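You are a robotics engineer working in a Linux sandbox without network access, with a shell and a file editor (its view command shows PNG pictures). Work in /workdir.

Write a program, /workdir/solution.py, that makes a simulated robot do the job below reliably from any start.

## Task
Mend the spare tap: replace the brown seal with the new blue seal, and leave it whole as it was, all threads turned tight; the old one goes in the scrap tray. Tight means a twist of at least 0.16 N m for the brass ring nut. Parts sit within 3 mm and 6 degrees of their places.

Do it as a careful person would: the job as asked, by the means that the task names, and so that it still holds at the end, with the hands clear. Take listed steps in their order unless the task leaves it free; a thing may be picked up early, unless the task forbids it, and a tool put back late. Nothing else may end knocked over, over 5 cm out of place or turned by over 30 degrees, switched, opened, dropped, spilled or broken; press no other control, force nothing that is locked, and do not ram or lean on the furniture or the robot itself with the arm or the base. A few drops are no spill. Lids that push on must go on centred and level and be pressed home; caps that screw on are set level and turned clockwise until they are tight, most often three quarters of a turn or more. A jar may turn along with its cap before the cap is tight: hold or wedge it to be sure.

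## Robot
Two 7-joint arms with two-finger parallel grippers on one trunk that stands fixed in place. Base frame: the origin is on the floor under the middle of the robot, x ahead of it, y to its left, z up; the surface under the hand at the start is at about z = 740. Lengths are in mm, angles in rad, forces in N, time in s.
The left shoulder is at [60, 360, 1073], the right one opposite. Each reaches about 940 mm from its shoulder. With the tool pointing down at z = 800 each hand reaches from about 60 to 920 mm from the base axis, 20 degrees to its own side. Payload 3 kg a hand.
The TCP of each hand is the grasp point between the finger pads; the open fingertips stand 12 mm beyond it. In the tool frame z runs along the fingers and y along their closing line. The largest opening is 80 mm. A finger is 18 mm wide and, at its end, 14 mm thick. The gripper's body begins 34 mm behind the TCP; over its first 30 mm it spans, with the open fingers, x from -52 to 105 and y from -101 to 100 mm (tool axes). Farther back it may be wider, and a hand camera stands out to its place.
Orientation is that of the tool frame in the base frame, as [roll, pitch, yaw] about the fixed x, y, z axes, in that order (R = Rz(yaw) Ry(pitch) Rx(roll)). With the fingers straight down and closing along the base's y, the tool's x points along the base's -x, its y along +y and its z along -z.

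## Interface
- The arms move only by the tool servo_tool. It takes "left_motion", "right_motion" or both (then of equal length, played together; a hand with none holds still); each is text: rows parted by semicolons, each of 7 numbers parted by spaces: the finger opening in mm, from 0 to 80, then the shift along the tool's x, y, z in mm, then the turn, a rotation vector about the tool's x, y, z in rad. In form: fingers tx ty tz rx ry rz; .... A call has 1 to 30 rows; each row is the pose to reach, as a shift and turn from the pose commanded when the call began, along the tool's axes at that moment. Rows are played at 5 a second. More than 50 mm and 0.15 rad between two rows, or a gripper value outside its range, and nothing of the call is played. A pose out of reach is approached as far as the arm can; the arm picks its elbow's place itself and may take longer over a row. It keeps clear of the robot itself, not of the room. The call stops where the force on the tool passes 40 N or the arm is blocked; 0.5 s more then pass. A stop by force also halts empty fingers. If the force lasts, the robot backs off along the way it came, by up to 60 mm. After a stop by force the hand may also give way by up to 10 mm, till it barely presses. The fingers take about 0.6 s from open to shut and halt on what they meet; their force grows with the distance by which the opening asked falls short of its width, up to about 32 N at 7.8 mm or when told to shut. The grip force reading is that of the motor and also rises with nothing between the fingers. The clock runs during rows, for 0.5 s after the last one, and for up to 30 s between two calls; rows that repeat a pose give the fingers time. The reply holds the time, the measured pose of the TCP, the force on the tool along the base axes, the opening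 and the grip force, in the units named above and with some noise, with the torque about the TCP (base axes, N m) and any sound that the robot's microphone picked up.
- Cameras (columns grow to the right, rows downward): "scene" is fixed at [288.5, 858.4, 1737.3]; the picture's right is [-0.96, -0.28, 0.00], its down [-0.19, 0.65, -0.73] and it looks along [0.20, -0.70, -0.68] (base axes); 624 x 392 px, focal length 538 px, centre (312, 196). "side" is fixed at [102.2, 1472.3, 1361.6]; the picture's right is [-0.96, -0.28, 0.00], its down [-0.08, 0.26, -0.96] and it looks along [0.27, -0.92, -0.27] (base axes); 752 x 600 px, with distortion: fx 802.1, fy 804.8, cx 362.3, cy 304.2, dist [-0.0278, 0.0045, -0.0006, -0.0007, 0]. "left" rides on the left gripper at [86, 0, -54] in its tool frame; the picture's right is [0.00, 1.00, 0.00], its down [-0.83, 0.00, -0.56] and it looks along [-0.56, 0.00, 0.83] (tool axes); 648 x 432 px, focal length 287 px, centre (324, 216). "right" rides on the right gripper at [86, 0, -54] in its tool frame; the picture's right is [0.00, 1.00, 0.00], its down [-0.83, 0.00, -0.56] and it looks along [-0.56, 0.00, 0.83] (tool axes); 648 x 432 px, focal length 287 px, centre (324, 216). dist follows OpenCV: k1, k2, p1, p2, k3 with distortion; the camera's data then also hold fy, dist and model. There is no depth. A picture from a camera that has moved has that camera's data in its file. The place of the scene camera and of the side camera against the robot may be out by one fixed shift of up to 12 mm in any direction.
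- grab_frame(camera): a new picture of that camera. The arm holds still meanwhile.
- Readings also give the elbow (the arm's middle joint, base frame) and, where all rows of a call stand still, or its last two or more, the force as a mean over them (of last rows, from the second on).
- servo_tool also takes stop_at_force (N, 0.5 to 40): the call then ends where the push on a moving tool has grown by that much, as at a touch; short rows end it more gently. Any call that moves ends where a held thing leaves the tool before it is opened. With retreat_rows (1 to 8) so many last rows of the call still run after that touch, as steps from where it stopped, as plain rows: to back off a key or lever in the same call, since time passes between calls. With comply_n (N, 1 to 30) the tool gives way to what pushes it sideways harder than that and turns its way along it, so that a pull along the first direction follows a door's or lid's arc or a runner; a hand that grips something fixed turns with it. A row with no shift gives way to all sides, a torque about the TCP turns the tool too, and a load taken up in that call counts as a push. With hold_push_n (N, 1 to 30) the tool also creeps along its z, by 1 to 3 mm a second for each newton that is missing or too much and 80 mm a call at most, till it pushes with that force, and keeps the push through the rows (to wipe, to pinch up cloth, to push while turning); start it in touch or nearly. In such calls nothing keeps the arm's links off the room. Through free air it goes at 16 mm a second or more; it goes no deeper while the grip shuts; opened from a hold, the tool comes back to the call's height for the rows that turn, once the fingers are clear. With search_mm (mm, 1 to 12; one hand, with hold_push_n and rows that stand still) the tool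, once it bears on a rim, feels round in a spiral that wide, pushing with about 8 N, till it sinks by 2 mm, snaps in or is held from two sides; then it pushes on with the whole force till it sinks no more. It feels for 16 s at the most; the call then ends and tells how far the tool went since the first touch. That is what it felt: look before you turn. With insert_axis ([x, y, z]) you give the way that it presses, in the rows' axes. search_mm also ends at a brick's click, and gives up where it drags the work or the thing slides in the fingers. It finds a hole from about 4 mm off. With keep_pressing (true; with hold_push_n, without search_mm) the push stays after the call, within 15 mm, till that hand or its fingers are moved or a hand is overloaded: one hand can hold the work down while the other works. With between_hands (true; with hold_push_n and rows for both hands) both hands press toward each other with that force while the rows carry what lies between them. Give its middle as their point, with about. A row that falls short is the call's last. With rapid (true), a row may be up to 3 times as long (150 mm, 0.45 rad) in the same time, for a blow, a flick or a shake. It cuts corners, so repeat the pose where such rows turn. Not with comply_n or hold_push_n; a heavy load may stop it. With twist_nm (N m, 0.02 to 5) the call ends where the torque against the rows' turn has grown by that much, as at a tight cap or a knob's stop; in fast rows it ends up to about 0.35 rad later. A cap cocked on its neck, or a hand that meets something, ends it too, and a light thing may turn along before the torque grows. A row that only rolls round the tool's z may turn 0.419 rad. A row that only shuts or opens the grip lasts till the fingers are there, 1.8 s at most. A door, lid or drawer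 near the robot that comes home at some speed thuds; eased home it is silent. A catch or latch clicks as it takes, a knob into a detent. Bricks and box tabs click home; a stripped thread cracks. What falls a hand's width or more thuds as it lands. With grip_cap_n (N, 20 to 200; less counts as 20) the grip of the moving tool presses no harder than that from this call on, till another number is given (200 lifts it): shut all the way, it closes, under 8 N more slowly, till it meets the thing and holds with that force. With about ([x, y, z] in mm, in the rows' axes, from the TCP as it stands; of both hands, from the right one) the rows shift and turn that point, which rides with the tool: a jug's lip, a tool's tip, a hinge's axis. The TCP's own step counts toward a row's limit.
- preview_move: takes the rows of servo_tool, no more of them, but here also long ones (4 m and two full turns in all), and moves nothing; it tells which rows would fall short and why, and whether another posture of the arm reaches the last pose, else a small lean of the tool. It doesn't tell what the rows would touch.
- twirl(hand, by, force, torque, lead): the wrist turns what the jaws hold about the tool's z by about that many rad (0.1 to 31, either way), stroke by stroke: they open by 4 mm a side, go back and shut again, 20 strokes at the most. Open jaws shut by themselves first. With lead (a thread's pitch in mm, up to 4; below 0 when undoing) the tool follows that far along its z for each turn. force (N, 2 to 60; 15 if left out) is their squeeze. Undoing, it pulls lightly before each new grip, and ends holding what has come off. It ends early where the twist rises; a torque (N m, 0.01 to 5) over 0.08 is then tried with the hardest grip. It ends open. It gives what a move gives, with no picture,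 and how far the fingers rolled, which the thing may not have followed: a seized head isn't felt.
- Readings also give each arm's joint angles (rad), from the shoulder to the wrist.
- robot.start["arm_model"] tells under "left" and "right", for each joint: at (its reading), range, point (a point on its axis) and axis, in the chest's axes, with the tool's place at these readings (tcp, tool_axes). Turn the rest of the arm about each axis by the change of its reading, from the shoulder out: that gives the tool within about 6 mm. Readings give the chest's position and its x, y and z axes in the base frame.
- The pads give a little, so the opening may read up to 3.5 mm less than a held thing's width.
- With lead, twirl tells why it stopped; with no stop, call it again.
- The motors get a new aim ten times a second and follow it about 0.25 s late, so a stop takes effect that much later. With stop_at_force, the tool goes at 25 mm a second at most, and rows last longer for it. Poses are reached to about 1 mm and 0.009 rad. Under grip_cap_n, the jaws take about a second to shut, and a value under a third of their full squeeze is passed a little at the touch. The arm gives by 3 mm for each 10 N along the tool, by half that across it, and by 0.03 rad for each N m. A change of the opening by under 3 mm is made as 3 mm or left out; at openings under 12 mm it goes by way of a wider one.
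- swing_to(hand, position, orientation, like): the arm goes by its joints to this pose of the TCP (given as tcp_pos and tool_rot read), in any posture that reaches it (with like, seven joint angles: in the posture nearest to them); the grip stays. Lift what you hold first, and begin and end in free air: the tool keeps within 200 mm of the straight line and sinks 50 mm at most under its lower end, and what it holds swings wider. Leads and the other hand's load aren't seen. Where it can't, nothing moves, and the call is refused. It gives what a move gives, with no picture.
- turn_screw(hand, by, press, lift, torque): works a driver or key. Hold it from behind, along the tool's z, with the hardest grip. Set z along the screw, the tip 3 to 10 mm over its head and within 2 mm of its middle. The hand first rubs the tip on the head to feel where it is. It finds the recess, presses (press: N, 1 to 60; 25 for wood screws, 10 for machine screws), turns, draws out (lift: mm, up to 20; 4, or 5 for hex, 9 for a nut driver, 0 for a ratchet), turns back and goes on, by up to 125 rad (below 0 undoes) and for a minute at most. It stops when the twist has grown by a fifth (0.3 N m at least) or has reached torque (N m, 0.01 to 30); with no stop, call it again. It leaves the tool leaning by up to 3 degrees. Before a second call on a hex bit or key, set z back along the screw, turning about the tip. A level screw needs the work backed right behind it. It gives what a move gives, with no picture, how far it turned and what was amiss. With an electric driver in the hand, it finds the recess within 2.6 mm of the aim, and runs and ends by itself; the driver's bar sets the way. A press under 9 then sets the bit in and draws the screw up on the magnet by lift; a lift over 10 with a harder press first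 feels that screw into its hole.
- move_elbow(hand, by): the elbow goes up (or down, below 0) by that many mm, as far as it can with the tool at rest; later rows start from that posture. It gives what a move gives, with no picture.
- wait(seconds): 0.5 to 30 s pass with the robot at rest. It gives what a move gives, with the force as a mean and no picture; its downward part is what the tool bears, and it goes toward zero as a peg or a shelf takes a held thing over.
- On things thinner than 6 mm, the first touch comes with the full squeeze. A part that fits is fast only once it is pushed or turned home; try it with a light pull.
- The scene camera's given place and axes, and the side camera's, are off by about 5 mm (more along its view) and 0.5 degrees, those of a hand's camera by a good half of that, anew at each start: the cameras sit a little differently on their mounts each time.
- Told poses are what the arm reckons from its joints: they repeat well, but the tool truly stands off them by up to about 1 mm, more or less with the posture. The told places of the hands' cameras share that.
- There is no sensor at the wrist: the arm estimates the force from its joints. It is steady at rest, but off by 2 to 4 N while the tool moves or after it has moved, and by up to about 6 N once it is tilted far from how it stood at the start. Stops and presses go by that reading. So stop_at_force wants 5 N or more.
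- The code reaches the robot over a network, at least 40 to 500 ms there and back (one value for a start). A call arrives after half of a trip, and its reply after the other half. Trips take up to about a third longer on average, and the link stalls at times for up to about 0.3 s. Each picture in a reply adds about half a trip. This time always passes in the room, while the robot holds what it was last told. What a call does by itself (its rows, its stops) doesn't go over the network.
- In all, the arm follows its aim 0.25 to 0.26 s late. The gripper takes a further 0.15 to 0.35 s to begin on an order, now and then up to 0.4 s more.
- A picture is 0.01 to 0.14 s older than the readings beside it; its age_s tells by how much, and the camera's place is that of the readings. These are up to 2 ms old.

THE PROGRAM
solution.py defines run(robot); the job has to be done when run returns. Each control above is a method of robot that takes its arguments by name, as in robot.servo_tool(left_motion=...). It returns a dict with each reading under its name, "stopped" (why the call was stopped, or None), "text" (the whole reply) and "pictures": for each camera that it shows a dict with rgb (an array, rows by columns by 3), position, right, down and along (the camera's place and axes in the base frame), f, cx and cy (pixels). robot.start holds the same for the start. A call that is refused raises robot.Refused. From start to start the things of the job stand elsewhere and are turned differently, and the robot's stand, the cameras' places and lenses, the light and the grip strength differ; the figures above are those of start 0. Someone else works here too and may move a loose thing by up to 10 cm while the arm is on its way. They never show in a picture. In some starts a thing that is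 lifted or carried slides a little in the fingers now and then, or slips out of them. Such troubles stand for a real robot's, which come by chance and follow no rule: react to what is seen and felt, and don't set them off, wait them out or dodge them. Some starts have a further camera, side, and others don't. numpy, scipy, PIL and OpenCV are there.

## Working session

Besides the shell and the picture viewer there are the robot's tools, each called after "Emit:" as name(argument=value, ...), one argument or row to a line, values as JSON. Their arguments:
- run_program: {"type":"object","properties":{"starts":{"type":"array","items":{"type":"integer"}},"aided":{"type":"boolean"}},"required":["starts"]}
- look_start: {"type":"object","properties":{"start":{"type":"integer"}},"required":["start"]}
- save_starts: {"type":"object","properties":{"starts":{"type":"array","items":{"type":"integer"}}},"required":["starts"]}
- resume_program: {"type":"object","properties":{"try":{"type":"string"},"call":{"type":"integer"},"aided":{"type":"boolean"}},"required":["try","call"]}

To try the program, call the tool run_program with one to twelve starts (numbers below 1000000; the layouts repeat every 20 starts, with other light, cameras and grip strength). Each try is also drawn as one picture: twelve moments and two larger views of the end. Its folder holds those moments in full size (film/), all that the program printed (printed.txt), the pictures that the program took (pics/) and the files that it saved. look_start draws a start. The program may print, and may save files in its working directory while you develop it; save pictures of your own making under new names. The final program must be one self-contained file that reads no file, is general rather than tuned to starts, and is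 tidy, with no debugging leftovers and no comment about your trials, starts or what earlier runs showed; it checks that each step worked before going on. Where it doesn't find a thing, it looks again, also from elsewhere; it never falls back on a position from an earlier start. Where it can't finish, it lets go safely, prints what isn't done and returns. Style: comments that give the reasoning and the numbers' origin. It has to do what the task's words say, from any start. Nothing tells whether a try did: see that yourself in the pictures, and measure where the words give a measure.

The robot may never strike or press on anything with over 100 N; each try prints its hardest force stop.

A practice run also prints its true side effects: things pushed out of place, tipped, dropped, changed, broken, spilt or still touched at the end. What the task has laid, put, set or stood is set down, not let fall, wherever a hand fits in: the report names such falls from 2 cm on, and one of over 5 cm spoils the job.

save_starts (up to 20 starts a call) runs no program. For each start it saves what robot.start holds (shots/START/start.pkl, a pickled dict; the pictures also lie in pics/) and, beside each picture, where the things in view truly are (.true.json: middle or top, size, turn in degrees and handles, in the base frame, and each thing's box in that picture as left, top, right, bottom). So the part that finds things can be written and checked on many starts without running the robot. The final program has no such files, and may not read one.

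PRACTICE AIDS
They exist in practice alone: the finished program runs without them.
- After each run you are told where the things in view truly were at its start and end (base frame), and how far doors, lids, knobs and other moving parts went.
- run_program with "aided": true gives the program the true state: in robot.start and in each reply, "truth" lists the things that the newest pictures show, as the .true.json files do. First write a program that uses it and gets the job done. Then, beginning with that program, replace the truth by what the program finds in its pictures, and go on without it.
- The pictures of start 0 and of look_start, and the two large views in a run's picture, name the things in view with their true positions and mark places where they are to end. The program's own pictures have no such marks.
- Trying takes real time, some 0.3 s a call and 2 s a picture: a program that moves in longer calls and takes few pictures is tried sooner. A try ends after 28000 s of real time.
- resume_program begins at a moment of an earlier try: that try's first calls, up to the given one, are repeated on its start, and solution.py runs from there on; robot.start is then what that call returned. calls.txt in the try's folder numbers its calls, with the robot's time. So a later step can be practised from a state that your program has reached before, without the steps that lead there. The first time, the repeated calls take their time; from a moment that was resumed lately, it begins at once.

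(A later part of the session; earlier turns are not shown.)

```bash
cd /workdir; cat src/e_job.py
```

```text
# --------------------------------------------------------------------------
# The job.
# --------------------------------------------------------------------------

ATTEMPTS = 10
LEFT_REST = np.array([430.0, 520.0, 1080.0])
LOOKOUTS = [(620, -130), (620, 60), (600, -330), (450, -100)]    # at 1100, they cover the bench
# Parts are laid out in rows before the tap and to its right, far end first: the handle comes off
# first, and its lever needs the room. 75 between them lets the open fingers in.
PARKING = [(x, y) for x in (-150, -240) for y in (-320, -245, -170, -95)]
HANDOVER = [(-250, y) for y in (60, -10, 130, 200)]
CLEARING = [(-300, y) for y in range(-160, 140, 40)]    # to set a toppled part upright
ELBOW_ROOM = 390            # nearer to the shoulder, the arm folds too far to lean the hand over
OVERVIEWS = [(-190, -280), (-190, 60)]      # from 430 over these, the camera sees the whole bench
PARKING_YAW = 90
PEG_HEADING = 200           # on the peg the spout points away from the tap and the leaflet
SEAL_TILT = 60              # leaning so, the hand passes the stem and reaches the foot of the post
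SEAL_YAW = -90              # the right hand then leans toward its own side
ANY_YAW = range(0, 360, 15)


def rim_grip(part, pose):
    """Where to take a part by its round body, and the yaws from which the work can go on.

    The fingers close along a level diameter, with the camera on the side that the top leans to.
    They take a toppled handle by the rim of its underside, clear of the lever.
    """
    if part is HANDLE and pose.lean < TOPPLED:
        return pose.at(0, 0, part.hold), [pose.heading + 180]
    if pose.lean < ASKEW:
        return pose.at(0, 0, part.hold), ANY_YAW
    grip = pose.at(0, 0, -1 if part.shape.rods else part.face[1] / 2)
    if pose.lean < 180 - TOPPLED:
        return grip, [heading_of(pose.axis) + 180]
    return grip, [pose.heading + 90, pose.heading - 90] if part.shape.rods else ANY_YAW


def carrying_grip(part, pose):
    """The same for lifting a part; the spout is taken by its tube, which is nearer its weight."""
    if part is not SPOUT:
        return rim_grip(part, pose)
    start, end, _ = TUBE[0]
    return pose.at(TUBE_GRIP, 0, part.hold), [heading_of(pose.at(*end) - pose.at(*start))]


def next_yaw(part, pose):
    """The yaw for a part's next grip in the clearing, and how far that is from the best one.

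    To turn a part up, the hand has room and reach on the diagonal. The spout's tube then points
    toward the robot, away from the parked parts.
    """
    yaws, wanted = carrying_grip(part, pose)[1], PARKING_YAW
    if pose.lean > TOPPLED:
        yaws, wanted = [yaws[0] + 180] if part is SPOUT else yaws, -45
    miss = min((nearest_turn(yaw - wanted, 0) for yaw in yaws), key=abs)
    return wanted + miss, abs(miss)


def hand_underside(width):
    """Points on the open hand in the tool frame, from the task's figures and the pictures."""
    # Fingertips, knuckles, palm, the box behind it, the camera: x from and to, half of y, and z.
    faces = [(-9, 9, width / 2 + 24, 12), (-12, 12, width / 2 + 36, -8), (-31, 31, 100, -34),
             (-52, -20, 18, -44), (20, 106, 15, -51)]
    return np.array([(x, y, z) for back, front, side, z in faces
                     for x in np.linspace(back, front, 6) for y in np.linspace(-side, side, 15)])


def both_ways(yaws):
    return [yaw + turn for turn in (0, 180) for yaw in yaws]


def stands(part, pose):
    """Whether a part can be taken as for mounting it. The spout always tips onto its nozzle."""
    if part is SPOUT:
        return pose.lean < TOPPLED and abs(np.degrees(pose.frame[2, 1])) < ASKEW
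    return pose.lean < ASKEW / 2


class Job:
    def __init__(self, robot):
        self.left, self.right = Hand(robot, 'left'), Hand(robot, 'right')
        self.tap = self.peg = None          # the post's axis at z = 0; the pose of the peg's plate
        self.home = {}                      # by name: each part's pose on the finished tap
        self.where = {}                     # by name: where each part is, or was last
        self.lost = {NEW_SEAL.name}         # the parts that have to be looked for
        self.spots = []                     # free places on the table
        self.clearing = self.tray = None
        self.overviews = []                 # of the bench as it was, to tell where a part has fallen
        self.setbacks = 0                   # each one changes the side from which to look and grip

    # ---- Looking round ----

    def survey(self):
        """Find the tap, calibrate the right camera on its handle, and find room for the parts."""
        self.left.travel(LEFT_REST, 0, 0, 20)
        hand = self.right
        hand.opening = 70
        for place in LOOKOUTS:
            hand.rise(CLEAR)
            hand.travel(np.array([*place, 1100.0]), 0, 0, 20)
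            views = [hand.view()]
            handle = find_handle(views[0], HANDLE.seat)
            if handle:
                break
        else:
            raise Trouble('the tap is not to be seen')
        dot = handle.base + HANDLE.face[1] * UP
        views += [hand.look_at(dot, distance, yaw) for yaw, distance in ((0, 200), (0, 150), (180, 150))]
        self.tap, hand.mount = calibrate(views, hand.shift, dot)
        lever = with_heading(views, HANDLE, Pose(at_height(self.tap, HANDLE.seat))).heading
        # Two more views, the last as near as a held part, settle the error along the line of sight.
        for height in (70, 8):
            hand.travel(at_height(self.tap, dot[2] + height), nearest_turn(lever + 180, MID_YAW))
            views.append(hand.view())
        self.tap, hand.mount = calibrate(views, hand.shift, dot)
        for part in (HANDLE, DOME, NUT, SLIP_RING, SPOUT, OLD_SEAL):
            pose = Pose(at_height(self.tap, part.seat))
            self.home[part.name] = with_heading(views[:4], part, pose) if part.shape.rods else pose
        self.where = {**self.home, NEW_SEAL.name: Pose(at_height(self.tap - [150, -50, 0], RAILS))}
        self.home[NEW_SEAL.name] = self.home[OLD_SEAL.name]

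        self.overviews = [self.overview(offset) for offset in OVERVIEWS]
        self.clearing = next(spot for spot in self.free_spots(hand, CLEARING)[0]
                             if apart(spot, hand.shoulder) > ELBOW_ROOM)
        self.spots, view = self.free_spots(hand, PARKING)
        self.find_peg([*views[:2], view])

    def find_peg(self, views):
        """The peg stands beside the block, in line with it. It is wood on wood, so it is found by
        its plate, and then measured from close by and from three sides."""
        hand, bench = self.right, self.home[HANDLE.name].frame
        guess = Pose(at_height(self.tap + bench @ [180, 80, 0], TABLE), bench)
        for reach in (50, 150):
            rough = fit(views, PEG, guess, (reach, reach, 0, 0, 0, 8))
            hand.opening = 78
            views = [hand.look_at(at_height(rough.base, PEG_TOP), 190, yaw) for yaw in (0, 90, 180)]
            self.peg = fit(views, PEG, rough, (6, 6, 0, 0, 0, 4))
            if self.peg.score > 0.2:
                return
        raise Trouble('the peg for the spout is not to be seen')

    def on_tap(self, pose):
        return apart(pose.base, self.tap) < 28 and pose.base[2] > BLOCK_TOP + 5

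    def on_peg(self, pose):
        return apart(pose.base, self.peg.base) < 12 and pose.base[2] > PEG_PLATE - 5

    def overview(self, offset):
        hand = self.right
        hand.opening = 78
        eye = at_height(hand.within(self.tap + [*offset, 0], REACH - 220), TABLE + 430)
        hand.swing(eye, 0, 26, CAMERA)
        return hand.view()

    def locate(self, part):
        """Where a part is; it is looked for if it has been out of sight or has slipped."""
        if part.name in self.lost:
            self.clear_away(self.left)
            pose = self.look_on_posts(part)
            if not pose or pose.score < PLAIN:
                pose = best([pose, self.look_on_bench(part)], GLIMPSED)
            if not pose:
                # The overviews leave out the tap, so the next search starts there.
                self.where[part.name] = self.home[part.name]
                raise Trouble(f'the {part.name} is not to be seen')
            self.where[part.name] = pose
            self.lost.discard(part.name)
        return self.where[part.name]

    def look_on_posts(self, part):
        """A part that was last over the tap or the peg may have fallen onto it."""
        self.right.opening = 78
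        posts = [(at_height(self.tap, part.seat), STEM_TOP)]
        if part is SPOUT:
            posts.append((at_height(self.peg.base, PEG_PLATE), PEG_TOP))
        return best((find_on_post(
            self.right.look_round(at_height(foot, top - 30), 30 * (self.setbacks % 3)), part, foot, top)
            for foot, top in posts if apart(foot, self.where[part.name].base) < 80), GLIMPSED)

    def sightings(self, part):
        """Patches on the bench that may be a part, each with the overview that shows it."""
        for k in np.roll(range(len(OVERVIEWS)), self.setbacks + (part is NEW_SEAL)):
            view = self.overview(OVERVIEWS[k])
            mask = tints(view)[1] if part is NEW_SEAL else new_edges(view, self.overviews[k])
            unknown = mask.astype(np.uint8)
            for *top, radius in self.bodies(part):
                ends = view.project([top, top - 25 * UP]).astype(int)
                cv2.line(unknown, *ends, 0, int(2 * (radius + 3) * view.focal / (view.eye - top)[2]))
            # The smallest part, a seal, marks about 300 pixels.
            places = [view.on_level(pixel, TABLE + 15) for pixel in patches(unknown, 130)]
            for place in sorted(places, key=partial(apart, self.where[part.name].base))[:3]:
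                yield place, view, KDTree(np.argwhere(mask)[:, ::-1])

    def look_on_bench(self, part):
        """Find a part's posture from above a patch, and measure it from two sides."""
        hand, found = self.right, None
        for place, overview, marks in self.sightings(part):
            def allowed(pose):
                points = pose.base + outline(looks(part, pose), pose, overview.eye)[0]
                return (np.mean(marks.query(overview.project(points))[0] < 4) > 0.6
                        and min(pose.base[2], *points[:, 2]) > TABLE - 8
                        and apart(np.array(self.bodies(part))[:, :3], pose.base).min() > 15)

            view = hand.look_down(place, hand.azimuth(place) + 80 * (self.setbacks % 2))
            rough = find_from_afar(view, part, place, allowed)
            if rough:
                middle = rough.at(0, 0, part.face[1] / 2)
                views = hand.look_round(middle, 30 * (self.setbacks % 3))
                found = best([found, find_lying(views, part, *sight_box(view, middle, 10), allowed)])
                if found and found.score > PLAIN:
                    break
        if not found:
            return None
        floors = [TABLE, RAILS, BLOCK_TOP]
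        if self.tray is not None and apart(found.base, self.tray) < 50:
            floors = [TRAY_FLOOR]
        return settled(found, min(floors, key=lambda z: abs(z - found.base[2])))

    def bodies(self, part):
        """The post, the peg and all other parts as upright discs: x, y, top and radius."""
        discs = [(*at_height(self.tap, z), 29) for z in (STEM_TOP, POST_TOP, POST_TOP - 28)]
        discs.append((*at_height(self.peg.base, PEG_TOP), 20))
        for other in (HANDLE, DOME, NUT, SLIP_RING, SPOUT, OLD_SEAL):
            pose = self.where[other.name]
            if other is not part and other.name not in self.lost:
                discs.append((*pose.base + other.face[1] * UP, 29))
                for start, end, _ in other.shape.rods:
                    discs += [(*pose.at(*point) + 10 * UP, 12)
                              for point in np.linspace(start, np.multiply(end, [1.3, 1, 1]), 8)]
        return discs

    def obstacles(self, part):
        """What a hand has to miss on its way down: these, the block and the leaflet's easel."""
        bench = Pose(at_height(self.tap, BLOCK_TOP), self.home[HANDLE.name].frame)
        block = [(*bench.at(x, y, 0), 2)
                 for x in np.linspace(-73, 73, 13) for y in np.linspace(-50, 50, 9)]
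        # The easel starts 143 behind the tap and slopes back; huge discs stand in for its steps.
        easel = [(*bench.at(0, 143 + 0.65 * rise + 5000, 0)[:2], TABLE + rise + 20, 5000)
                 for rise in range(0, 140, 20)]
        return np.array(block + easel + self.bodies(part))

    def way_in(self, hand, part, grip, yaws, tilts=(0,)):
        """Of these yaws and tilts, the easiest that keep the hand 12 clear of everything on its
        way down, or else as clear as can be; and that clearance."""
        discs, underside = self.obstacles(part), hand_underside(part.width)
        preferred = PARKING_YAW - 60 * (self.setbacks % 3)

        def room(yaw, tilt):
            points = (grip + underside @ attitude(yaw, 0, tilt).T)[:, None]
            return np.min(apart(points, discs[:, :3]) - discs[:, 3],
                          where=discs[:, 2] > points[..., 2] - 4, initial=12)

        ways = [(yaw, tilt, room(yaw, tilt)) for yaw in hand.easy_yaws(grip, yaws) for tilt in tilts]
        return max(ways, key=lambda way: way[2] - 0.3 * abs(way[1]) - 0.001 * abs(way[0] - preferred),
                   default=(None, None, -np.inf))

    # ---- Taking and laying down ----

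    def clear_away(self, hand):
        """Make room for the other hand."""
        hand.rise(CLEAR)
        if hand is self.left and apart(hand.at, LEFT_REST) > 10:
            hand.travel(LEFT_REST, 0, 0, 20)
        elif hand is self.right:
            hand.travel(at_height(self.tap + [-130, -280, 0], CLEAR + 35), 30, 0, 0)

    def fetch(self, part, hand):
        """Get a part upright into the hand and up to the travelling height, from wherever it is."""
        for _ in range(ATTEMPTS):
            pose = self.locate(part)
            if part is SPOUT and (self.on_tap(pose) or self.on_peg(pose)):
                return self.lift_spout(pose)
            grip, yaws = carrying_grip(part, pose)
            if self.on_tap(pose):
                self.draw_off(part, pose)
                if pose.lean < ASKEW and part not in SEALS:
                    return None
                self.put_aside(self.right)
            elif apart(grip, hand.shoulder) > REACH:
                self.move_aside(self.left if hand is self.right else self.right, part, pose)
            elif stands(part, pose) and self.way_in(hand, part, grip, yaws)[2] > -3:
                return self.lift_spout(pose) if part is SPOUT else self.pick_up(hand, part, pose)
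            elif pose.lean > 70 and self.ready_to_turn(part, pose):
                self.roll_up(pose) if part is SPOUT else self.turn_up(part, pose)
            else:
                self.move_aside(hand, part, pose)
        raise Trouble(f'the {part.name} cannot be set upright')
< truncated lines 290-485 >
...f.right)
        if part is SPOUT:
            self.hang_spout(at_height(self.peg.base, PEG_PLATE), PEG_TOP, PEG_END, PEG_HEADING)
        else:
            self.park()

    # ---- Putting parts back ----

    def thread_on(self, foot, top, enough, heading=None):
        """Lower the held part over a post that ends at top, until its underside is below enough.

        The holes have under 1 mm of play, about as much as the arm's own error, so a part often
        lands on the rim first; the arm's spiral search then finds the way in.
        """
        hand = self.right
        for _ in range(3):
            hand.check_load()
            hand.carry(at_height(foot, top + 6), heading)
            if apart(hand.held.base, foot) > 0.6:
                hand.adopt()
                hand.carry(at_height(foot, top + 6), heading)
            for _ in range(3):
                if hand.lower(foot[2] - 6, enough) > enough:
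                    hand.check_load()
                if hand.held.base[2] <= enough:
                    return
                before = hand.at[2]
                hand.search(8)
                if hand.held.base[2] <= enough:
                    return
                if hand.at[2] > before - 1.5:
                    break
            hand.go(hand.aim + (top + 6 - hand.held.base[2]) * UP, step=6)
        raise Trouble(f'the {hand.load[0].name} does not go on')

    def put_on(self, part):
        hand, home = self.right, self.home[part.name]
        self.fetch(part, hand)
        snaps = hand.snaps
        heading = home.heading if part is HANDLE else None
        hand.travel(at_height(self.tap, CLEAR), nearest_turn(home.heading + 180, MID_YAW)
                    if part is HANDLE else self.tap_yaw())
        self.thread_on(at_height(self.tap, part.seat), STEM_TOP, part.seat + part.slack, heading)
        if part is NUT:
            self.tighten()
        elif part is not SLIP_RING:
            self.press_home(snaps)
        self.release(hand, part, self.seated(part))
        self.inspect(part)

    def press_home(self, snaps):
        """The dome and the handle are clips; by the task, 24 N is the most that one needs."""
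        hand = self.right
        for force in (26, 32):
            hand.go(hand.aim - 20 * UP, step=1.5, stop_at_force=force)
            if hand.snaps > snaps:
                return
        raise Trouble(f'the {hand.load[0].name} did not snap home')

    def tighten(self):
        """Screw the nut down, to about twice the 0.16 N m that the task asks for."""
        hand, turns = self.right, 0
        self.where[NUT.name] = self.seated(NUT)
        for _ in range(4):
            # However the nut lay in the fingers, they take it anew: upright, centred and deep.
            z = NUT.seat + NUT.hold + PITCH * max(THREAD_TURNS - turns, 0)
            hand.fingers(NUT.width + 20)
            hand.travel(at_height(self.tap, z), self.tap_yaw(), 0, 0)
            wrist = hand.reading('joint angles')[-1]
            stopped = hand.call('twirl', hand=hand.side, by=25, force=20, torque=0.3, lead=PITCH)
            turns += abs(hand.reply['fingers rolled']) / (2 * np.pi)
            hand.angles[0] -= np.degrees(hand.reading('joint angles')[-1] - wrist)
            hand.adopt()
            hand.opening = hand.gap
            if 'twist' in stopped:
                if turns < THREAD_TURNS - 0.5:
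                    raise Trouble('the ring nut has jammed on its thread')
                return
        raise Trouble('the ring nut does not get tight')

    def seated(self, part):
        return self.home[part.name]._replace(base=at_height(self.tap, part.seat))

    def inspect(self, part):
        """Check by sight that a part sits in its place; in doubt, look for it from other sides."""
        home = self.seated(part)

        def in_place(pose):
            return self.on_tap(pose) and pose.lean < 7 and pose.base[2] < part.seat + part.slack + 3

        spread = (1, 1, 8, 6, 6, 10 if part.shape.rods else 0)
        seen = confirm(self.right.view(), part.shape, home, spread)
        if seen.score < GLIMPSED or not in_place(seen):
            self.lost.add(part.name)
            if not in_place(self.locate(part)):
                raise Trouble(f'the {part.name} does not sit in its place')
        self.where[part.name] = home

    # ---- The spout ----

    def lift_spout(self, pose):
        """Take the spout by its tube, level it so that its sleeve runs free, and draw it off."""
        hand, grip = self.right, carrying_grip(SPOUT, pose)[0]
        self.hover(hand, SPOUT, grip, nearest_turn(pose.heading, MID_YAW), 45)
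        # It may have swivelled. The tube's weight cocks the sleeve by the 2 degrees of its play.
        heading = with_heading([hand.view()], SPOUT, pose, 15).heading
        if abs(nearest_turn(heading - pose.heading, 0)) < 5:
            heading = pose.heading
        dip = max(2, -np.degrees(np.arcsin(pose.frame[2, 0])))
        pose = Pose(pose.base, leaning(heading, dip))
        grip = pose.at(TUBE_GRIP, 0, SPOUT.hold + 2)
        hand.travel(grip + 25 * UP, nearest_turn(heading, hand.angles[0]), 0, dip - 2)
        self.grasp(hand, SPOUT, pose, grip[2])
        hand.go(hand.held.base + 4 * UP, tilt=hand.righting()[2], point=hand.load[1].base)
        top = POST_TOP if self.on_tap(pose) else PEG_TOP
        hand.go(hand.aim + (top + 6 - hand.held.base[2]) * UP, step=5)
        hand.rise(CLEAR)

    def hang_spout(self, foot, top, end, heading):
        """Lower the held spout over a post that has this end, and let go of it.

        A push of 4 N on the sleeve turns the spout in the pads, so it cannot feel for the post.
        Instead the camera looks down the sleeve and sees both, and its own error drops out.
        """
        hand = self.right
        for _ in range(ATTEMPTS):
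            hand.rise(CLEAR)
            hand.carry(at_height(foot, STEM_TOP + 22), heading)
            hand.check_load()
            hand.carry(at_height(foot, top + 5), heading, step=20)
            seen = fit([hand.view()], end, Pose(at_height(foot, TABLE)), (6, 6, 0, 0, 0, 0))
            if seen.score > SEEN:
                foot = at_height(seen.base, foot[2])
            hand.carry(at_height(foot, top + 5), heading)
            hand.lower(top - 8)
            sleeve = fit([hand.view()], SPOUT.shape, hand.held, (4, 1.5, 9, 2, 9, 0), level(heading))
            if (sleeve.score > SEEN and sleeve.base[2] < top - 4
                    and hand.lower(foot[2] - 4, foot[2] + 2) < foot[2] + 10):
                self.release(hand, SPOUT, Pose(foot, level(heading)), 45)
                return
        raise Trouble('the spout does not go on')

    def put_on_spout(self):
        home = self.seated(SPOUT)
        self.fetch(SPOUT, self.right)
        self.hang_spout(home.base, POST_TOP, POST_END, home.heading)
        self.inspect(SPOUT)

    def swing_back(self, part, x, z, width):
        """The nut drags the spout round a little, and the handle may turn as it goes on. Shut on
        the tube or lever at (x, z), the fingers centre it where it stood."""
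        hand, home = self.right, self.seated(part)
        grip = home.at(x, 0, z)
        self.hover(hand, part, grip, nearest_turn(home.heading + 180, MID_YAW), 78)
        hand.travel(grip + 30 * UP)
        self.grasp(hand, part, home, grip[2], width)
        self.release(hand, part, home, 45)

    # ---- The seals ----

    def lift_old_seal(self):
        """Take the old seal off the post with the left hand; False if it is not there.

        Down on the flange the pads reach it only with a corner. That will not hold once it leaves
        the stem, squashes and sags by 10. So it is first hung on the post's rim and taken anew.
        """
        hand, yaw, axis = self.left, 105, self.tap
        back = toward(yaw)
        self.clear_away(self.right)
        hand.opening = 76
        hand.rise(CLEAR)
        hand.travel(at_height(axis + 120 * back, CLEAR + 55), yaw, 0, 45)
        hand.travel(at_height(axis + 5 * back, CLEAR - 15), tilt=SEAL_TILT)
        # At this height the fingers' corners just clear the flange.
        hand.travel(at_height(hand.aim, OLD_SEAL.seat + 30), step=20)
        try:
            self.grasp(hand, OLD_SEAL, self.seated(OLD_SEAL), OLD_SEAL.seat + 15.5)
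        except Trouble:
            return False
        # The fingers have centred on the seal: that is where this arm has the axis.
        axis = hand.centred(axis)
        hand.go(at_height(axis + 5 * back, POST_TOP + 22), step=6)
        hand.go(at_height(axis + 13 * back, POST_TOP + 22), step=4)
        hand.feel(POST_TOP + 5, POST_TOP + 20, force=5, step=2)
        hand.fingers(60)
        hung = Pose(at_height(axis + 9 * back, POST_TOP - 12), leaning(yaw, 42))
        hand.travel(at_height(hung.base, POST_TOP + 9))
        self.grasp(hand, OLD_SEAL, hung, POST_TOP - 6)
        # Leaning back by the angle at which it hangs will level it, just below the fingertips.
        to_tool = attitude(0, 0, SEAL_TILT - 42).T
        hand.load = OLD_SEAL, Pose(to_tool @ (-18 * UP), to_tool)
        hand.go(at_height(axis + 6 * back, POST_TOP + 9), step=4)
        # From here on briskly: sagging back onto the stem, it would jump round and jam on a finger.
        hand.rise(CLEAR)
        return True

    def may_be_on_flange(self):
        """Brown on brass is easier felt than seen, but a seal that hangs on the rim shows well."""
        if apart(self.where[OLD_SEAL.name].base, self.tap) > 80:
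            return False
        self.clear_away(self.left)
        pose = OLD_SEAL.name in self.lost and self.look_on_posts(OLD_SEAL)
        return not pose or pose.lean < ASKEW

    def scrap_old_seal(self):
        hand = self.left
        self.clear_away(self.right)
        self.look_for_tray()
        if not (self.may_be_on_flange() and self.lift_old_seal()):
            pose = self.locate(OLD_SEAL)
            if apart(pose.base, self.tray) < 48 and pose.base[2] < TRAY_RIM - 10:
                return
            self.fetch(OLD_SEAL, hand)
        # The tray is loose, so make sure that it is still there.
        for _ in range(3):
            hand.carry(self.tray + 110 * UP)
            seen = find_tray(hand.view())
            if seen is not None and apart(seen, self.tray) < 15:
                break
            self.look_for_tray()
        if not self.lay(hand, self.tray, 56):
            raise Trouble('something is in the way over the scrap tray')
        if fit([hand.view()], OLD_SEAL.shape, Pose(self.tray), (20, 20, 8, 0, 0, 0)).score < GLIMPSED:
            self.lost.add(OLD_SEAL.name)
            raise Trouble('the brown seal does not show in the tray')

    def look_for_tray(self):
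        near = self.tap + [50, 200, 0] if self.tray is None else self.tray
        for x, y in [(-40, 0), (-100, 100), (-100, -150), (-250, 0)]:
            tray = find_tray(self.left.look_down(near + [x, y, 0], 105))
            if tray is not None:
                self.tray = tray
                return
        raise Trouble('the scrap tray is not to be seen')

    def take_from_rim(self, pose):
        """Take the new seal where it hangs on the post's rim; with the stem inside it stays round."""
        hand, grip = self.right, pose.at(0, 0, 4) + 6 * UP
        self.hover(hand, NEW_SEAL, grip, nearest_turn(heading_of(pose.axis) + 180, MID_YAW), 70)
        hand.travel(grip + 20 * UP)
        self.grasp(hand, NEW_SEAL, pose, grip[2])
        hand.go(hand.aim + 6 * UP, step=3)
        axis = at_height(self.tap, hand.aim[2])
        hand.travel(axis, SEAL_YAW, point=hand.axes.T @ (axis - hand.aim))

    def put_on_new_seal(self):
        """Thread the new seal on from above, then lean the hand over to take it down the post."""
        hand, pose = self.right, self.locate(NEW_SEAL)
        if not self.on_tap(pose):
            self.fetch(NEW_SEAL, hand)
            hand.travel(at_height(self.tap, CLEAR), SEAL_YAW)
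            hand.carry(at_height(self.tap, STEM_TOP + 4))
            # The grip squashes it flat, but it springs round again with the stem inside.
            hand.lower(POST_TOP + 12)
        elif pose.base[2] > POST_TOP - 25:
            self.take_from_rim(pose)
        else:
            return                      # it has slipped, and run down the post by itself
        if hand.fingers(0) < NEW_SEAL.width - 4:
            raise Trouble('the blue seal missed the stem')
        self.thread_on(at_height(self.tap, POST_TOP - 8), POST_TOP + 4, POST_TOP - 8)
        hand.lower(POST_TOP - 14)
        # The post keeps the seal level while the pads turn on it; going a little too far and
        # back takes out the drag.
        middle = hand.load[1].base + 4 * hand.load[1].axis
        for tilt in (SEAL_TILT + 8, SEAL_TILT):
            hand.go(tilt=tilt, point=middle, turn=3)
        # The rubber drags on the post with up to 10 N.
        hand.feel(NEW_SEAL.seat + 10, NEW_SEAL.seat + 17, force=15)
        self.release(hand, NEW_SEAL, self.seated(NEW_SEAL), 60)
        hand.travel(at_height(self.tap, CLEAR), tilt=0)
        self.inspect(NEW_SEAL)

    # ---- The whole ----

    def let_go(self):
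        """After trouble: put down what the hands hold, open them and draw them back."""
        for hand in (self.left, self.right):
            if hand.load:
                self.put_aside(hand)
            if hand.opening < 20:
                hand.fingers(76)
            hand.rise(CLEAR)

    def steps(self):
        stack = (HANDLE, DOME, NUT, SLIP_RING)
        return [('find the tap', self.survey),
                *[(f'take off the {part.name}', partial(self.take_off, part))
                  for part in (*stack, SPOUT)],
                ('put the brown seal in the scrap tray', self.scrap_old_seal),
                ('put on the blue seal', self.put_on_new_seal),
                ('put on the spout', self.put_on_spout),
                *[(f'put on the {part.name}', partial(self.put_on, part)) for part in stack[::-1]],
                ('swing the spout back', partial(self.swing_back, SPOUT, 115, 59, SPOUT.width)),
                ('swing the lever back', partial(self.swing_back, HANDLE, 72, 31, LEVER_WIDTH))]

    def attempt(self, name, step):
        for count in range(ATTEMPTS):
            try:
                if count:
                    self.let_go()
                step()
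                return True
            except Trouble as trouble:
                print(f'Trying to {name}: {trouble}.')
                self.setbacks += 1
                if isinstance(trouble, Slip):
                    self.where[trouble.part.name] = trouble.pose
        return False


def run(robot):
    job = Job(robot)
    steps = job.steps()
    while steps and job.attempt(*steps[0]):
        steps.pop(0)
    job.attempt('let go', job.let_go)
    if steps:
        print('Not done: ' + '; '.join(name for name, _ in steps) + '.')
    else:
        print('The tap is mended.')
```

```bash
cd /workdir; sed -n 286,490p src/e_job.py
```

```text
                self.roll_up(pose) if part is SPOUT else self.turn_up(part, pose)
            else:
                self.move_aside(hand, part, pose)
        raise Trouble(f'the {part.name} cannot be set upright')

    def grasp(self, hand, part, pose, z, width=None, leeway=3):
        """Go down to z with open fingers, shut them, and check by their gap what they hold."""
        self.lost.add(part.name)
        if hand.feel(z, force=8) > z + leeway:
            raise Trouble(f'the fingers met something on their way to the {part.name}')
        opening, gap = hand.opening, hand.fingers(0)
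        widths = (part.width, SQUASHED) if part in SEALS else (width or part.width,)
        if min(abs(gap - width) for width in widths) > leeway:
            hand.fingers(opening)
            raise Trouble(f'the fingers closed to {gap:.0f}, which is not the {part.name}')
        hand.hold(part, pose)

    def hover(self, hand, part, grip, yaw, opening):
        """Bring the open hand over a part, with the other hand out of the way."""
        self.clear_away(self.left if hand is self.right else self.right)
        self.lost.add(part.name)
        hand.opening = opening
        hand.rise(CLEAR)
        hand.travel(at_height(grip, CLEAR), yaw, 0, 0)

    def pick_up(self, hand, part, pose):
        """Take a part that lies flat. It may have been moved, so look again just before."""
        grip, yaws = carrying_grip(part, pose)
        self.hover(hand, part, grip, self.way_in(hand, part, grip, yaws)[0], part.width + 20)
        hand.travel(grip + 50 * UP)
        view = hand.view()
        seen = best([fit([view], part.shape, pose, (14, 14, 0, 0, 0, 10 if part.shape.rods else 0),
                         accept=partial(has_colour, view, part))])
        if not seen:
            raise Trouble(f'the {part.name} is no longer where it was')
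        # The left camera is not calibrated, and may be 6 off.
        if apart(seen.base, pose.base) > (1.5 if hand is self.right else 8) or part is HANDLE:
            pose = seen
        grip = pose.at(0, 0, part.hold)
        hand.travel(grip + 24 * UP)
        self.grasp(hand, part, pose, grip[2])
        hand.rise(CLEAR)

    # ---- Parts that have fallen ----

    def ready_to_turn(self, part, pose):
        return apart(pose.base, self.clearing) < 45 and next_yaw(part, pose)[1] < 20

    def move_aside(self, hand, part, pose):
        """Take a part as it lies, and put it down where there is room, facing the right way."""
        grip, yaws = carrying_grip(part, pose)
        # On the block, a part is too near the tap for an upright hand.
        yaw, tilt, _ = self.way_in(hand, part, grip, both_ways(yaws), (0, -25, 45))
        self.hover(hand, part, grip, yaw, part.width + 20)
        hand.travel(tilt=tilt)
        hand.travel(grip + 40 * UP)
        self.grasp(hand, part, pose, max(grip[2], TABLE + (17 if tilt else 14)), leeway=6)
        self.put_aside(hand)

    def put_aside(self, hand):
        """Lower the held part onto bare table, however it is held, and let it settle."""
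        part = hand.load[0]
        hand.rise(CLEAR)
        if hand is self.right and part is not OLD_SEAL:
            def misfit(yaw):
                pose = hand.held.turned(hand.at, (yaw - hand.angles[0]) * UP)
                return next_yaw(part, pose)[1] + 0.03 * abs(yaw)

            spot, yaw = self.clearing, min(range(-110, 250, 5), key=misfit)
        else:
            spot = self.free_spots(hand, HANDOVER)[0][0]
            yaw = hand.azimuth(spot) + 30
        hand.travel(at_height(spot, CLEAR), yaw)
        hand.travel(at_height(spot + hand.at - hand.held.base, TABLE + 90))
        hand.feel(TABLE + 14)
        self.where[part.name] = hand.held
        hand.fingers(78)
        hand.rise(CLEAR)

    def turn_up(self, part, pose):
        """Turn a part a quarter toward upright: take it leaning one way, lay it leaning the other.

        Over a table the hand can lean by 30 toward its camera and by 56 away from it.
        """
        hand, yaw = self.right, next_yaw(part, pose)[0]
        # Taken near the fingertips, so that they do not reach the table before it.
        grip = rim_grip(part, pose)[0] - 5 * attitude(yaw, 0, -30)[:, 2]
        hand.opening = part.width + 20
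        hand.swing(at_height(grip, HIGH), yaw, 0)
        hand.travel(grip + 40 * UP, tilt=-30)
        self.grasp(hand, part, pose, max(grip[2], TABLE + 17), leeway=4)
        hand.rise(TABLE + 65)
        # The last turn may fall short, as the part then rights itself; that lets the hand go lower.
        tilt, lowest = (56, 21) if pose.lean > 135 else (50, 17)
        hand.travel(tilt=tilt, turn=5)
        hand.feel(TABLE + lowest)
        self.where[part.name] = hand.held
        hand.fingers(78)
        hand.go(hand.aim + 45 * toward(yaw) + 5 * UP, step=8)
        hand.rise(CLEAR)

    def roll_up(self, pose):
        """The same for the spout, which is rolled by its tube. Sideways the hand leans by only 55
        in all, so the loosened fingers then nudge the tube over the tipping point."""
        hand, yaw = self.right, next_yaw(SPOUT, pose)[0]
        way = np.copysign(1, pose.axis @ toward(yaw + 90))
        grip = carrying_grip(SPOUT, pose)[0] - 5 * attitude(yaw, -20 * way, 0)[:, 2]
        hand.opening = 36
        hand.swing(at_height(grip, HIGH), yaw, 0)
        hand.travel(grip + 40 * UP, roll=-20 * way)
        self.grasp(hand, SPOUT, pose, max(grip[2], TABLE + 24), leeway=4)
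        hand.rise(TABLE + 60)
        hand.travel(roll=35 * way, turn=5)
        hand.feel(TABLE + 33)
        self.where[SPOUT.name] = hand.held
        hand.fingers(SPOUT.width + 4)
        hand.go(hand.aim - 15 * way * toward(yaw + 90), step=3)
        hand.fingers(45)
        hand.go(hand.aim - 40 * hand.axes[:, 2], step=10)
        hand.travel(at_height(hand.aim, CLEAR), roll=0)

    def tap_yaw(self):
        """With this yaw the fingers close square to the spout, and so stay clear of its tube."""
        return nearest_turn(self.home[SPOUT.name].heading, MID_YAW)

    def draw_off(self, part, pose):
        """Take a part off the post with the right hand, straight from above."""
        hand, (grip, yaws) = self.right, rim_grip(part, pose)
        if part in SEALS:
            grip = pose.at(0, 0, 4)             # deep, as it will sag on leaving the stem
        # Lower than this, the palm would come down on the stem.
        grip[2] = max(grip[2], STEM_TOP - 33)
        if pose.lean > ASKEW:
            yaw = self.way_in(hand, part, grip, both_ways(yaws))[0]
        else:
            yaw = nearest_turn(yaws[0], MID_YAW) if part is HANDLE else self.tap_yaw()
        self.hover(hand, part, grip, yaw, part.width + 20)
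        hand.travel(grip + 20 * UP)
        self.grasp(hand, part, pose, grip[2])
        if part is NUT:
            self.unscrew()
        elif part in (HANDLE, DOME) and pose.base[2] < part.seat + 1 and not pose.score:
            # The fingers have centred on a part that is fast: that places the axis best of all.
            self.tap = hand.centred(self.tap)
        if hand.held.base[2] < STEM_TOP and part not in SEALS:
            hand.go(hand.aim + (STEM_TOP + 4 - hand.held.base[2]) * UP, step=5)
        hand.rise(CLEAR)

    def unscrew(self):
        """Turn the nut back in strokes, rising with its thread, until a light pull lifts it."""
        hand, (first, last) = self.right, (-60, 220)
        for _ in range(8):
            hand.go(hand.aim + PITCH * (last - hand.angles[0]) / 360 * UP, yaw=last)
            z = hand.aim[2]
            if hand.feel(z + 9, force=8) > z + 6:
                return
            hand.go(at_height(hand.aim, z))
            nut = Pose(at_height(self.tap, hand.held.base[2]))
            hand.fingers(NUT.width + 20)
            hand.travel(at_height(self.tap, z), first, 0, 0)
            self.grasp(hand, NUT, nut, z)
        hand.fingers(NUT.width + 20)
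        raise Trouble('the ring nut does not come free')

    def free_spots(self, hand, offsets):
        """These places beside the tap, with those first where a picture shows bare table."""
        spots = [at_height(self.tap + [x, y, 0], TABLE) for x, y in offsets]
        view = hand.look_down(np.mean(spots, axis=0), 0)
        return sorted(spots, key=lambda spot: clutter(view, spot) > 0.03), view

    def park(self):
        """Set the part that the right hand holds on the first free parking spot."""
        hand, part = self.right, self.right.load[0]
        taken = np.array([pose.base for name, pose in self.where.items() if name != part.name])
        for spot in self.spots:
            if apart(taken, spot).min() > 60:
                hand.rise(CLEAR)
                hand.travel(at_height(spot, CLEAR), PARKING_YAW)
                if self.lay(hand, spot):
                    return
        raise Trouble(f'there is no free place for the {part.name}')

    def lay(self, hand, spot, opening=None):
        """Lower the held part onto a spot and let go, unless it meets something well above."""
        hand.check_load()
        hand.carry(spot + 25 * UP)
        if hand.lower(spot[2] - 3, spot[2] + 3) > spot[2] + 9:
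            return False
        pose = Pose(at_height(hand.held.base, spot[2]), level(hand.held.heading))
        self.release(hand, hand.load[0], pose, opening)
        return True

    def release(self, hand, part, pose, opening=None):
        self.where[part.name] = pose
        self.lost.discard(part.name)
        hand.fingers(opening or part.width + 20)
        hand.rise(CLEAR)

    def take_off(self, part):
        self.fetch(part, self.right)
        if part is SPOUT:
            self.hang_spout(at_height(self.peg.base, PEG_PLATE), PEG_TOP, PEG_END, PEG_HEADING)
        else:
            self.park()
```

```bash
cd /workdir; cat src/d_hand.py; cat dev/mk.py
```

```text
# --------------------------------------------------------------------------
# Motion: absolute moves on top of servo_tool's relative rows.
# --------------------------------------------------------------------------

FINGERS_DOWN = np.diag([-1.0, 1.0, -1.0])
CAMERA = np.array([86.2, 0.0, -54.0])           # in the tool frame, from the task
CAMERA_LOOKS = np.array([-0.562, 0.0, 0.827])
AT_TCP = np.zeros(3)
MID_YAW = 72                                    # the right wrist turns from about -110 to 255
LOST_TOUCH = 'left the tool'                    # in the reason why a call stopped
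REACH = 780                                     # from above the shoulder, with the fingers down
EASY_YAWS = -95, 150                            # from the arm's heading; beyond, the elbow swings out


def attitude(yaw, roll, tilt):
    """Tool axes. The fingers close along the heading yaw + 90 and the camera stands toward
    yaw + 180; a positive tilt raises the camera and points the fingers that way."""
    return Rotation.from_euler('ZXY', [yaw, roll, tilt], degrees=True).as_matrix() @ FINGERS_DOWN


class Hand:
    """One arm. aim and angles (yaw, roll, tilt) track the pose that it was last told."""

    def __init__(self, robot, side):
        self.robot, self.side, self.reply = robot, side, robot.start
        self.shoulder = np.array([60.0, 360.0 if side == 'left' else -360.0, 0.0])
        self.opening = min(self.gap, 80.0)
        self.load = None                # (part, its pose in the tool frame)
        self.widths = ()                # what the grip may read while the part is in it
        self.snaps = 0
        self.shifts, self.mount = [], np.zeros(6)
        self.angles = np.zeros(3)
        self.adopt()

    def reading(self, name):
        return np.array(self.reply[f'{self.side}_{name}'], float)

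    @property
    def at(self):
        return self.reading('tcp_pos')

    @property
    def axes(self):
        return Rotation.from_euler('xyz', self.reading('tool_rot')).as_matrix()

    @property
    def gap(self):
        return float(self.reading('finger_gap'))

    @property
    def shift(self):
        return np.median(self.shifts, axis=0)

    @property
    def held(self):
        """Where the part in the fingers is now."""
        pose = self.load[1]
        return Pose(self.at + self.axes @ pose.base, self.axes @ pose.frame, pose.score)

    def azimuth(self, point):
        return heading_of(point - self.shoulder)

    def easy_yaws(self, point, yaws):
        """Those of these yaws that the wrist takes at a point without the elbow's help."""
        low, high = self.azimuth(point) + np.array(EASY_YAWS)
        yaws = [nearest_turn(yaw, (low + high) / 2) for yaw in yaws]
        return [yaw for yaw in yaws if low <= yaw <= high]

    def within(self, point, reach):
        """The point, drawn in toward the shoulder as far as needed."""
        way = (point - self.shoulder) * FLAT
        return point - way * max(0, 1 - reach / np.linalg.norm(way))

    def hold(self, part, pose):
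        """Note a part's pose in the fingers; they centre it along their closing line."""
        base = self.axes.T @ (pose.base - self.at)
        if part is not SPOUT:
            base[1] = 0
        self.load = part, Pose(base, self.axes.T @ pose.frame, pose.score)
        self.widths = (part.width, SQUASHED) if part in SEALS else (self.gap,)

    def centred(self, point):
        """A point, shifted level onto the middle between the fingers."""
        closing = self.axes[:, 1] * FLAT
        return point + closing * ((self.at - point) @ closing)

    def measured_angles(self):
        """The yaw is counted on past half a turn, so that the wrist never winds up."""
        angles = Rotation.from_matrix(self.axes @ FINGERS_DOWN).as_euler('ZXY', degrees=True)
        angles[0] = nearest_turn(angles[0], self.angles[0])
        return angles

    def adopt(self):
        """After a stop, or a call that moves by itself, the arm is told to stay where it is."""
        self.aim, self.angles = self.at, self.measured_angles()

    def call(self, tool, **arguments):
        """Call the robot, listen, and notice a lost load; tells why it stopped, or ''."""
        try:
            self.reply = getattr(self.robot, tool)(**arguments)
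        except self.robot.Refused as refusal:
            raise Trouble(f'the robot refused a move ({refusal})') from refusal
        self.snaps += any('snap' in line for line in self.reply['text'].splitlines()
                          if line.startswith('heard'))
        stopped = self.reply['stopped'] or ''
        if LOST_TOUCH in stopped:
            self.adopt()
        if self.load and (LOST_TOUCH in stopped or self.gap < 10):
            # A seal also loses touch for a moment as it squashes. Shutting anew tells which it was.
            load, self.load = self.load, None
            self.fingers(0)
            self.load = load
            if not any(abs(self.gap - width) < 3 for width in self.widths):
                slip, self.load = Slip(load[0], self.held), None
                raise slip
        return stopped

    def play(self, rows, **options):
        text = '; '.join(' '.join(f'{value:.4f}' for value in (self.opening, *row)) for row in rows)
        return self.call('servo_tool', **{f'{self.side}_motion': text}, **options)

    def go(self, target=None, yaw=None, roll=None, tilt=None, point=AT_TCP, step=35, turn=7.5,
           rest=0, **options):
        """Take a point of the tool straight to a target; False if the move was stopped.

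        step and turn are per row, within the limits of 50 mm and 0.15 rad. A call has at most
        22 rows of motion, which keeps its rotation vectors under half a turn.
        """
        def aimed():
            return self.aim + attitude(*self.angles) @ point

        target = aimed() if target is None else target
        goal = np.array([old if new is None else new
                         for old, new in zip(self.angles, (yaw, roll, tilt))])
        while True:
            axes, way, swing = attitude(*self.angles), target - aimed(), goal - self.angles
            count = int(np.ceil(max(np.linalg.norm(way) / step, np.linalg.norm(swing) / turn, 1)))
            shares = np.arange(1, min(count, 22) + 1) / count
            angles = [self.angles + swing * share for share in shares]
            places = [aimed() + way * share - attitude(*each) @ point
                      for share, each in zip(shares, angles)]
            rows = [[*axes.T @ (place - self.aim),
                     *Rotation.from_matrix(axes.T @ attitude(*each)).as_rotvec()]
                    for place, each in zip(places, angles)]
            stopped = self.play(rows + rows[-1:] * rest, **options)
            if LOST_TOUCH in stopped:
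                continue
            if stopped:
                if 'stop_at_force' in options and np.linalg.norm(swing) < 1 < np.linalg.norm(way):
                    self.aim = self.aim + unit(way) * ((self.at - self.aim) @ unit(way))
                else:
                    self.adopt()
                return False
            self.aim, self.angles = places[-1], angles[-1]
            if count <= 22:
                return True

    def travel(self, target=None, yaw=None, roll=None, tilt=None, **options):
        """A move through free air, which has to arrive."""
        if not self.go(target, yaw, roll, tilt, **options):
            raise Trouble(f'the {self.side} hand met something on its way')
        miss, askew = self.at - self.aim, self.measured_angles() - self.angles
        if np.linalg.norm(miss) > 8 or np.abs(askew).max() > 4:
            self.adopt()
            raise Trouble(f'the {self.side} hand cannot reach its goal')
        # The arm scatters by about 0.7 mm and 0.3 degrees; the rest is drift in the tracking.
        self.aim = self.aim + miss * max(0, 1 - 0.7 / (np.linalg.norm(miss) + 1e-6))
        self.angles = self.angles + askew - np.clip(askew, -0.3, 0.3)

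    def swing(self, target, yaw, tilt, point=AT_TCP):
        """Travel high up by the joints, into the posture nearest to that of the start.

        Rows let the elbow creep sideways with each turn of the hand, until goals are out of reach.
        """
        self.rise(HIGH)
        axes = attitude(yaw, 0, tilt)
        self.call('swing_to', hand=self.side, position=(target - axes @ point).tolist(),
                  orientation=Rotation.from_matrix(axes).as_euler('xyz').tolist(),
                  like=list(self.robot.start[f'{self.side}_joint angles']))
        self.angles[0] = yaw
        self.adopt()
        self.travel(target, yaw, 0, tilt, point=point)

    def rise(self, z):
        if self.aim[2] < z:
            self.go(at_height(self.aim, z), step=20)

    def feel(self, z, enough=None, force=6, step=3):
        """Go up or down toward z until a touch, and tell the height reached.

        The force estimate jumps by a few N in motion, so a touch short of `enough` only
        counts once it has been felt twice in the same place.
        """
        enough, way = z if enough is None else enough, np.sign(z - self.aim[2])
        for _ in range(6):
            before = self.at[2]
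            if (self.go(at_height(self.aim, z), step=step, stop_at_force=force)
                    or way * (self.at[2] - enough) >= 0 or abs(self.at[2] - before) < 1.5):
                break
        return self.at[2]

    def search(self, push):
        """Let the arm feel round for the hole that the held part has just missed."""
        self.play([np.zeros(6)] * 5, hold_push_n=push, search_mm=4,
                  insert_axis=(self.axes.T @ -UP).tolist())
        self.adopt()

    def fingers(self, opening):
        """Open (letting go) or shut the fingers, and tell the gap."""
        self.opening = opening
        if opening:
            self.load = None
        self.go(rest=2)
        return self.gap

    def view(self):
        """A picture. The told camera place and the TCP readings differ by a fixed shift."""
        picture = self.robot.grab_frame(camera=self.side)['pictures'][self.side]
        self.shifts.append(np.array(picture['position']) - self.at - self.axes @ CAMERA)
        return View(picture, self.shift, self.mount)

    def look_at(self, target, distance, yaw, tilt=0):
        self.travel(target, yaw, 0, tilt, point=CAMERA + distance * CAMERA_LOOKS, turn=6, step=25)
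        return self.view()

    def look_down(self, place, yaw):
        """A wide view from 250 over the table, as near to a place as is easy to reach."""
        self.rise(CLEAR)
        self.travel(at_height(self.within(place, REACH - 80), TABLE + 250), yaw, 0, 22)
        return self.view()

    def look_round(self, target, turn=0):
        """Two slanting views from either side of the arm, with the fingers above the stem."""
        self.rise(CLEAR)
        height, views = max(target[2] + 150, STEM_TOP + 95) - target[2], []
        for side in (turn - 55, turn + 55):
            eye = target + height * (UP - 0.6 * toward(self.azimuth(target) + side))
            eye = self.within(eye, REACH - 110)
            slant = np.degrees(np.arcsin(-CAMERA_LOOKS[0]) - np.arctan2(apart(eye, target), height))
            self.travel(eye, heading_of(target - eye), 0, slant, point=CAMERA, turn=6, step=25)
            views.append(self.view())
        return views

    def check_load(self):
        """See whether the held part has slid: a few mm, or a few degrees about the pads."""
        part = self.load[0]
        if self.gap < part.width - 5:           # a squashed seal is no circle
            return
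        view, belief, along = self.view(), self.held, level(self.angles[0])
        if part is SPOUT:
            # It turns in the pads at a light touch, but it fills the picture.
            seen = fit([view], HELD_SPOUT, belief, (4, 1.5, 6, 2, 8, 0), along)
            if seen.score < SEEN:
                seen = best(fit([view], HELD_SPOUT, belief.turned(self.at, angle * along[:, 1]),
                                (4, 1.5, 6, 2, 8, 0), along) for angle in (-8, 8, 16, 24, 32))
            self.hold(part, seen or belief)
        else:
            spread = (4, 1.5, 6, 2, 8, 8 if part.shape.rods else 0)
            self.hold(part, confirm(view, part.shape, belief, spread, along))

    def carry(self, target, heading=None, **options):
        """Take the held part's underside to a target, upright."""
        self.travel(target, *self.righting(heading), point=self.load[1].base, **options)

    def lower(self, z, enough=None, force=6):
        """Feel the held part's underside down toward z, and tell the height that it reached."""
        depth = self.at[2] - self.held.base[2]
        return self.feel(z + depth, (z if enough is None else enough) + depth, force) - depth

    def righting(self, heading=None):
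        """The yaw, roll and tilt that set the held part upright, and toward a heading if given."""
        pose = self.load[1]
        x, y, z = FINGERS_DOWN @ pose.axis
        roll, tilt = np.degrees([np.arctan2(y, np.hypot(x, z)), np.arctan2(-x, z)])
        if heading is None:
            return self.angles[0], roll, tilt
        yaw = heading - heading_of(attitude(0, roll, tilt) @ pose.frame[:, 0])
        return nearest_turn(yaw, MID_YAW), roll, tilt
# mk.py            -> final program;  mk.py spy -> with logging;  mk.py RUN STEPWORDS [LASTWORDS|experiment.py] -> resume build
import sys,glob,pickle,os
src=''.join(open(f).read() for f in sorted(glob.glob('/workdir/src/*.py')))
a=sys.argv[1:]
if a: src+=open('/workdir/dev/spy.py').read()
if a and a[0].endswith('.py'):
    src+=open(a[0]).read()+'\n_run=lambda spy: experiment(Job(spy), spy)\n'
elif len(a)>1:
    st=pickle.load(open(glob.glob('/workdir/runs/'+a[0]+'*/states.pkl')[0],'rb'))
    n,(name,state)=[(n,s) for n,s in st.items() if a[1] in s[0]][0]
    last=None
    if len(a)>2 and a[2].endswith('.py'): src+=open(a[2]).read()
    elif len(a)>2: last=a[2]
    import base64,json
    d=glob.glob('/workdir/runs/'+a[0]+'*')[0]; L=pickle.load(open(d+'/log.pkl','rb')); pics=sorted(glob.glob(d+'/pics/*.png')); pics=pics[len(pics)-len(L):]
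    ov=[]
    for e,p in zip(L,pics):
        if e['tag'].startswith('survey') and 'overview' in e['tag']:
            j=json.load(open(p[:-4]+'.json')); j=j['camera'] if isinstance(j.get('camera'),dict) else j
            ov.append((base64.b64encode(open(p,'rb').read()).decode(),{k:j[k] for k in ('f','cx','cy','position','right','down','along')}))
    q=pickle.load(open(glob.glob("/workdir/runs/"+os.environ.get("FROM",a[0])+"*")[0]+"/q.pkl","rb"))
    state=dict(state,overviews=ov,joints={'left':[0.168,-0.26,0.134,2.361,0.04,1.04,0.278],'right':[0.199,0.002,0.077,2.021,0.0,1.117,0.274]})
    if os.environ.get('CALL'):
        n=int(os.environ['CALL']); state['lostnow']=os.environ['LOST']
    src+='RESUME = %r\n'%((n,name,state,last),); print('call',n,name)
import os
if os.environ.get('DROPS'): src+='DROPS = %s\n'%os.environ['DROPS']
compile(src,'solution.py','exec'); open('/workdir/solution.py','w').write(src)
```

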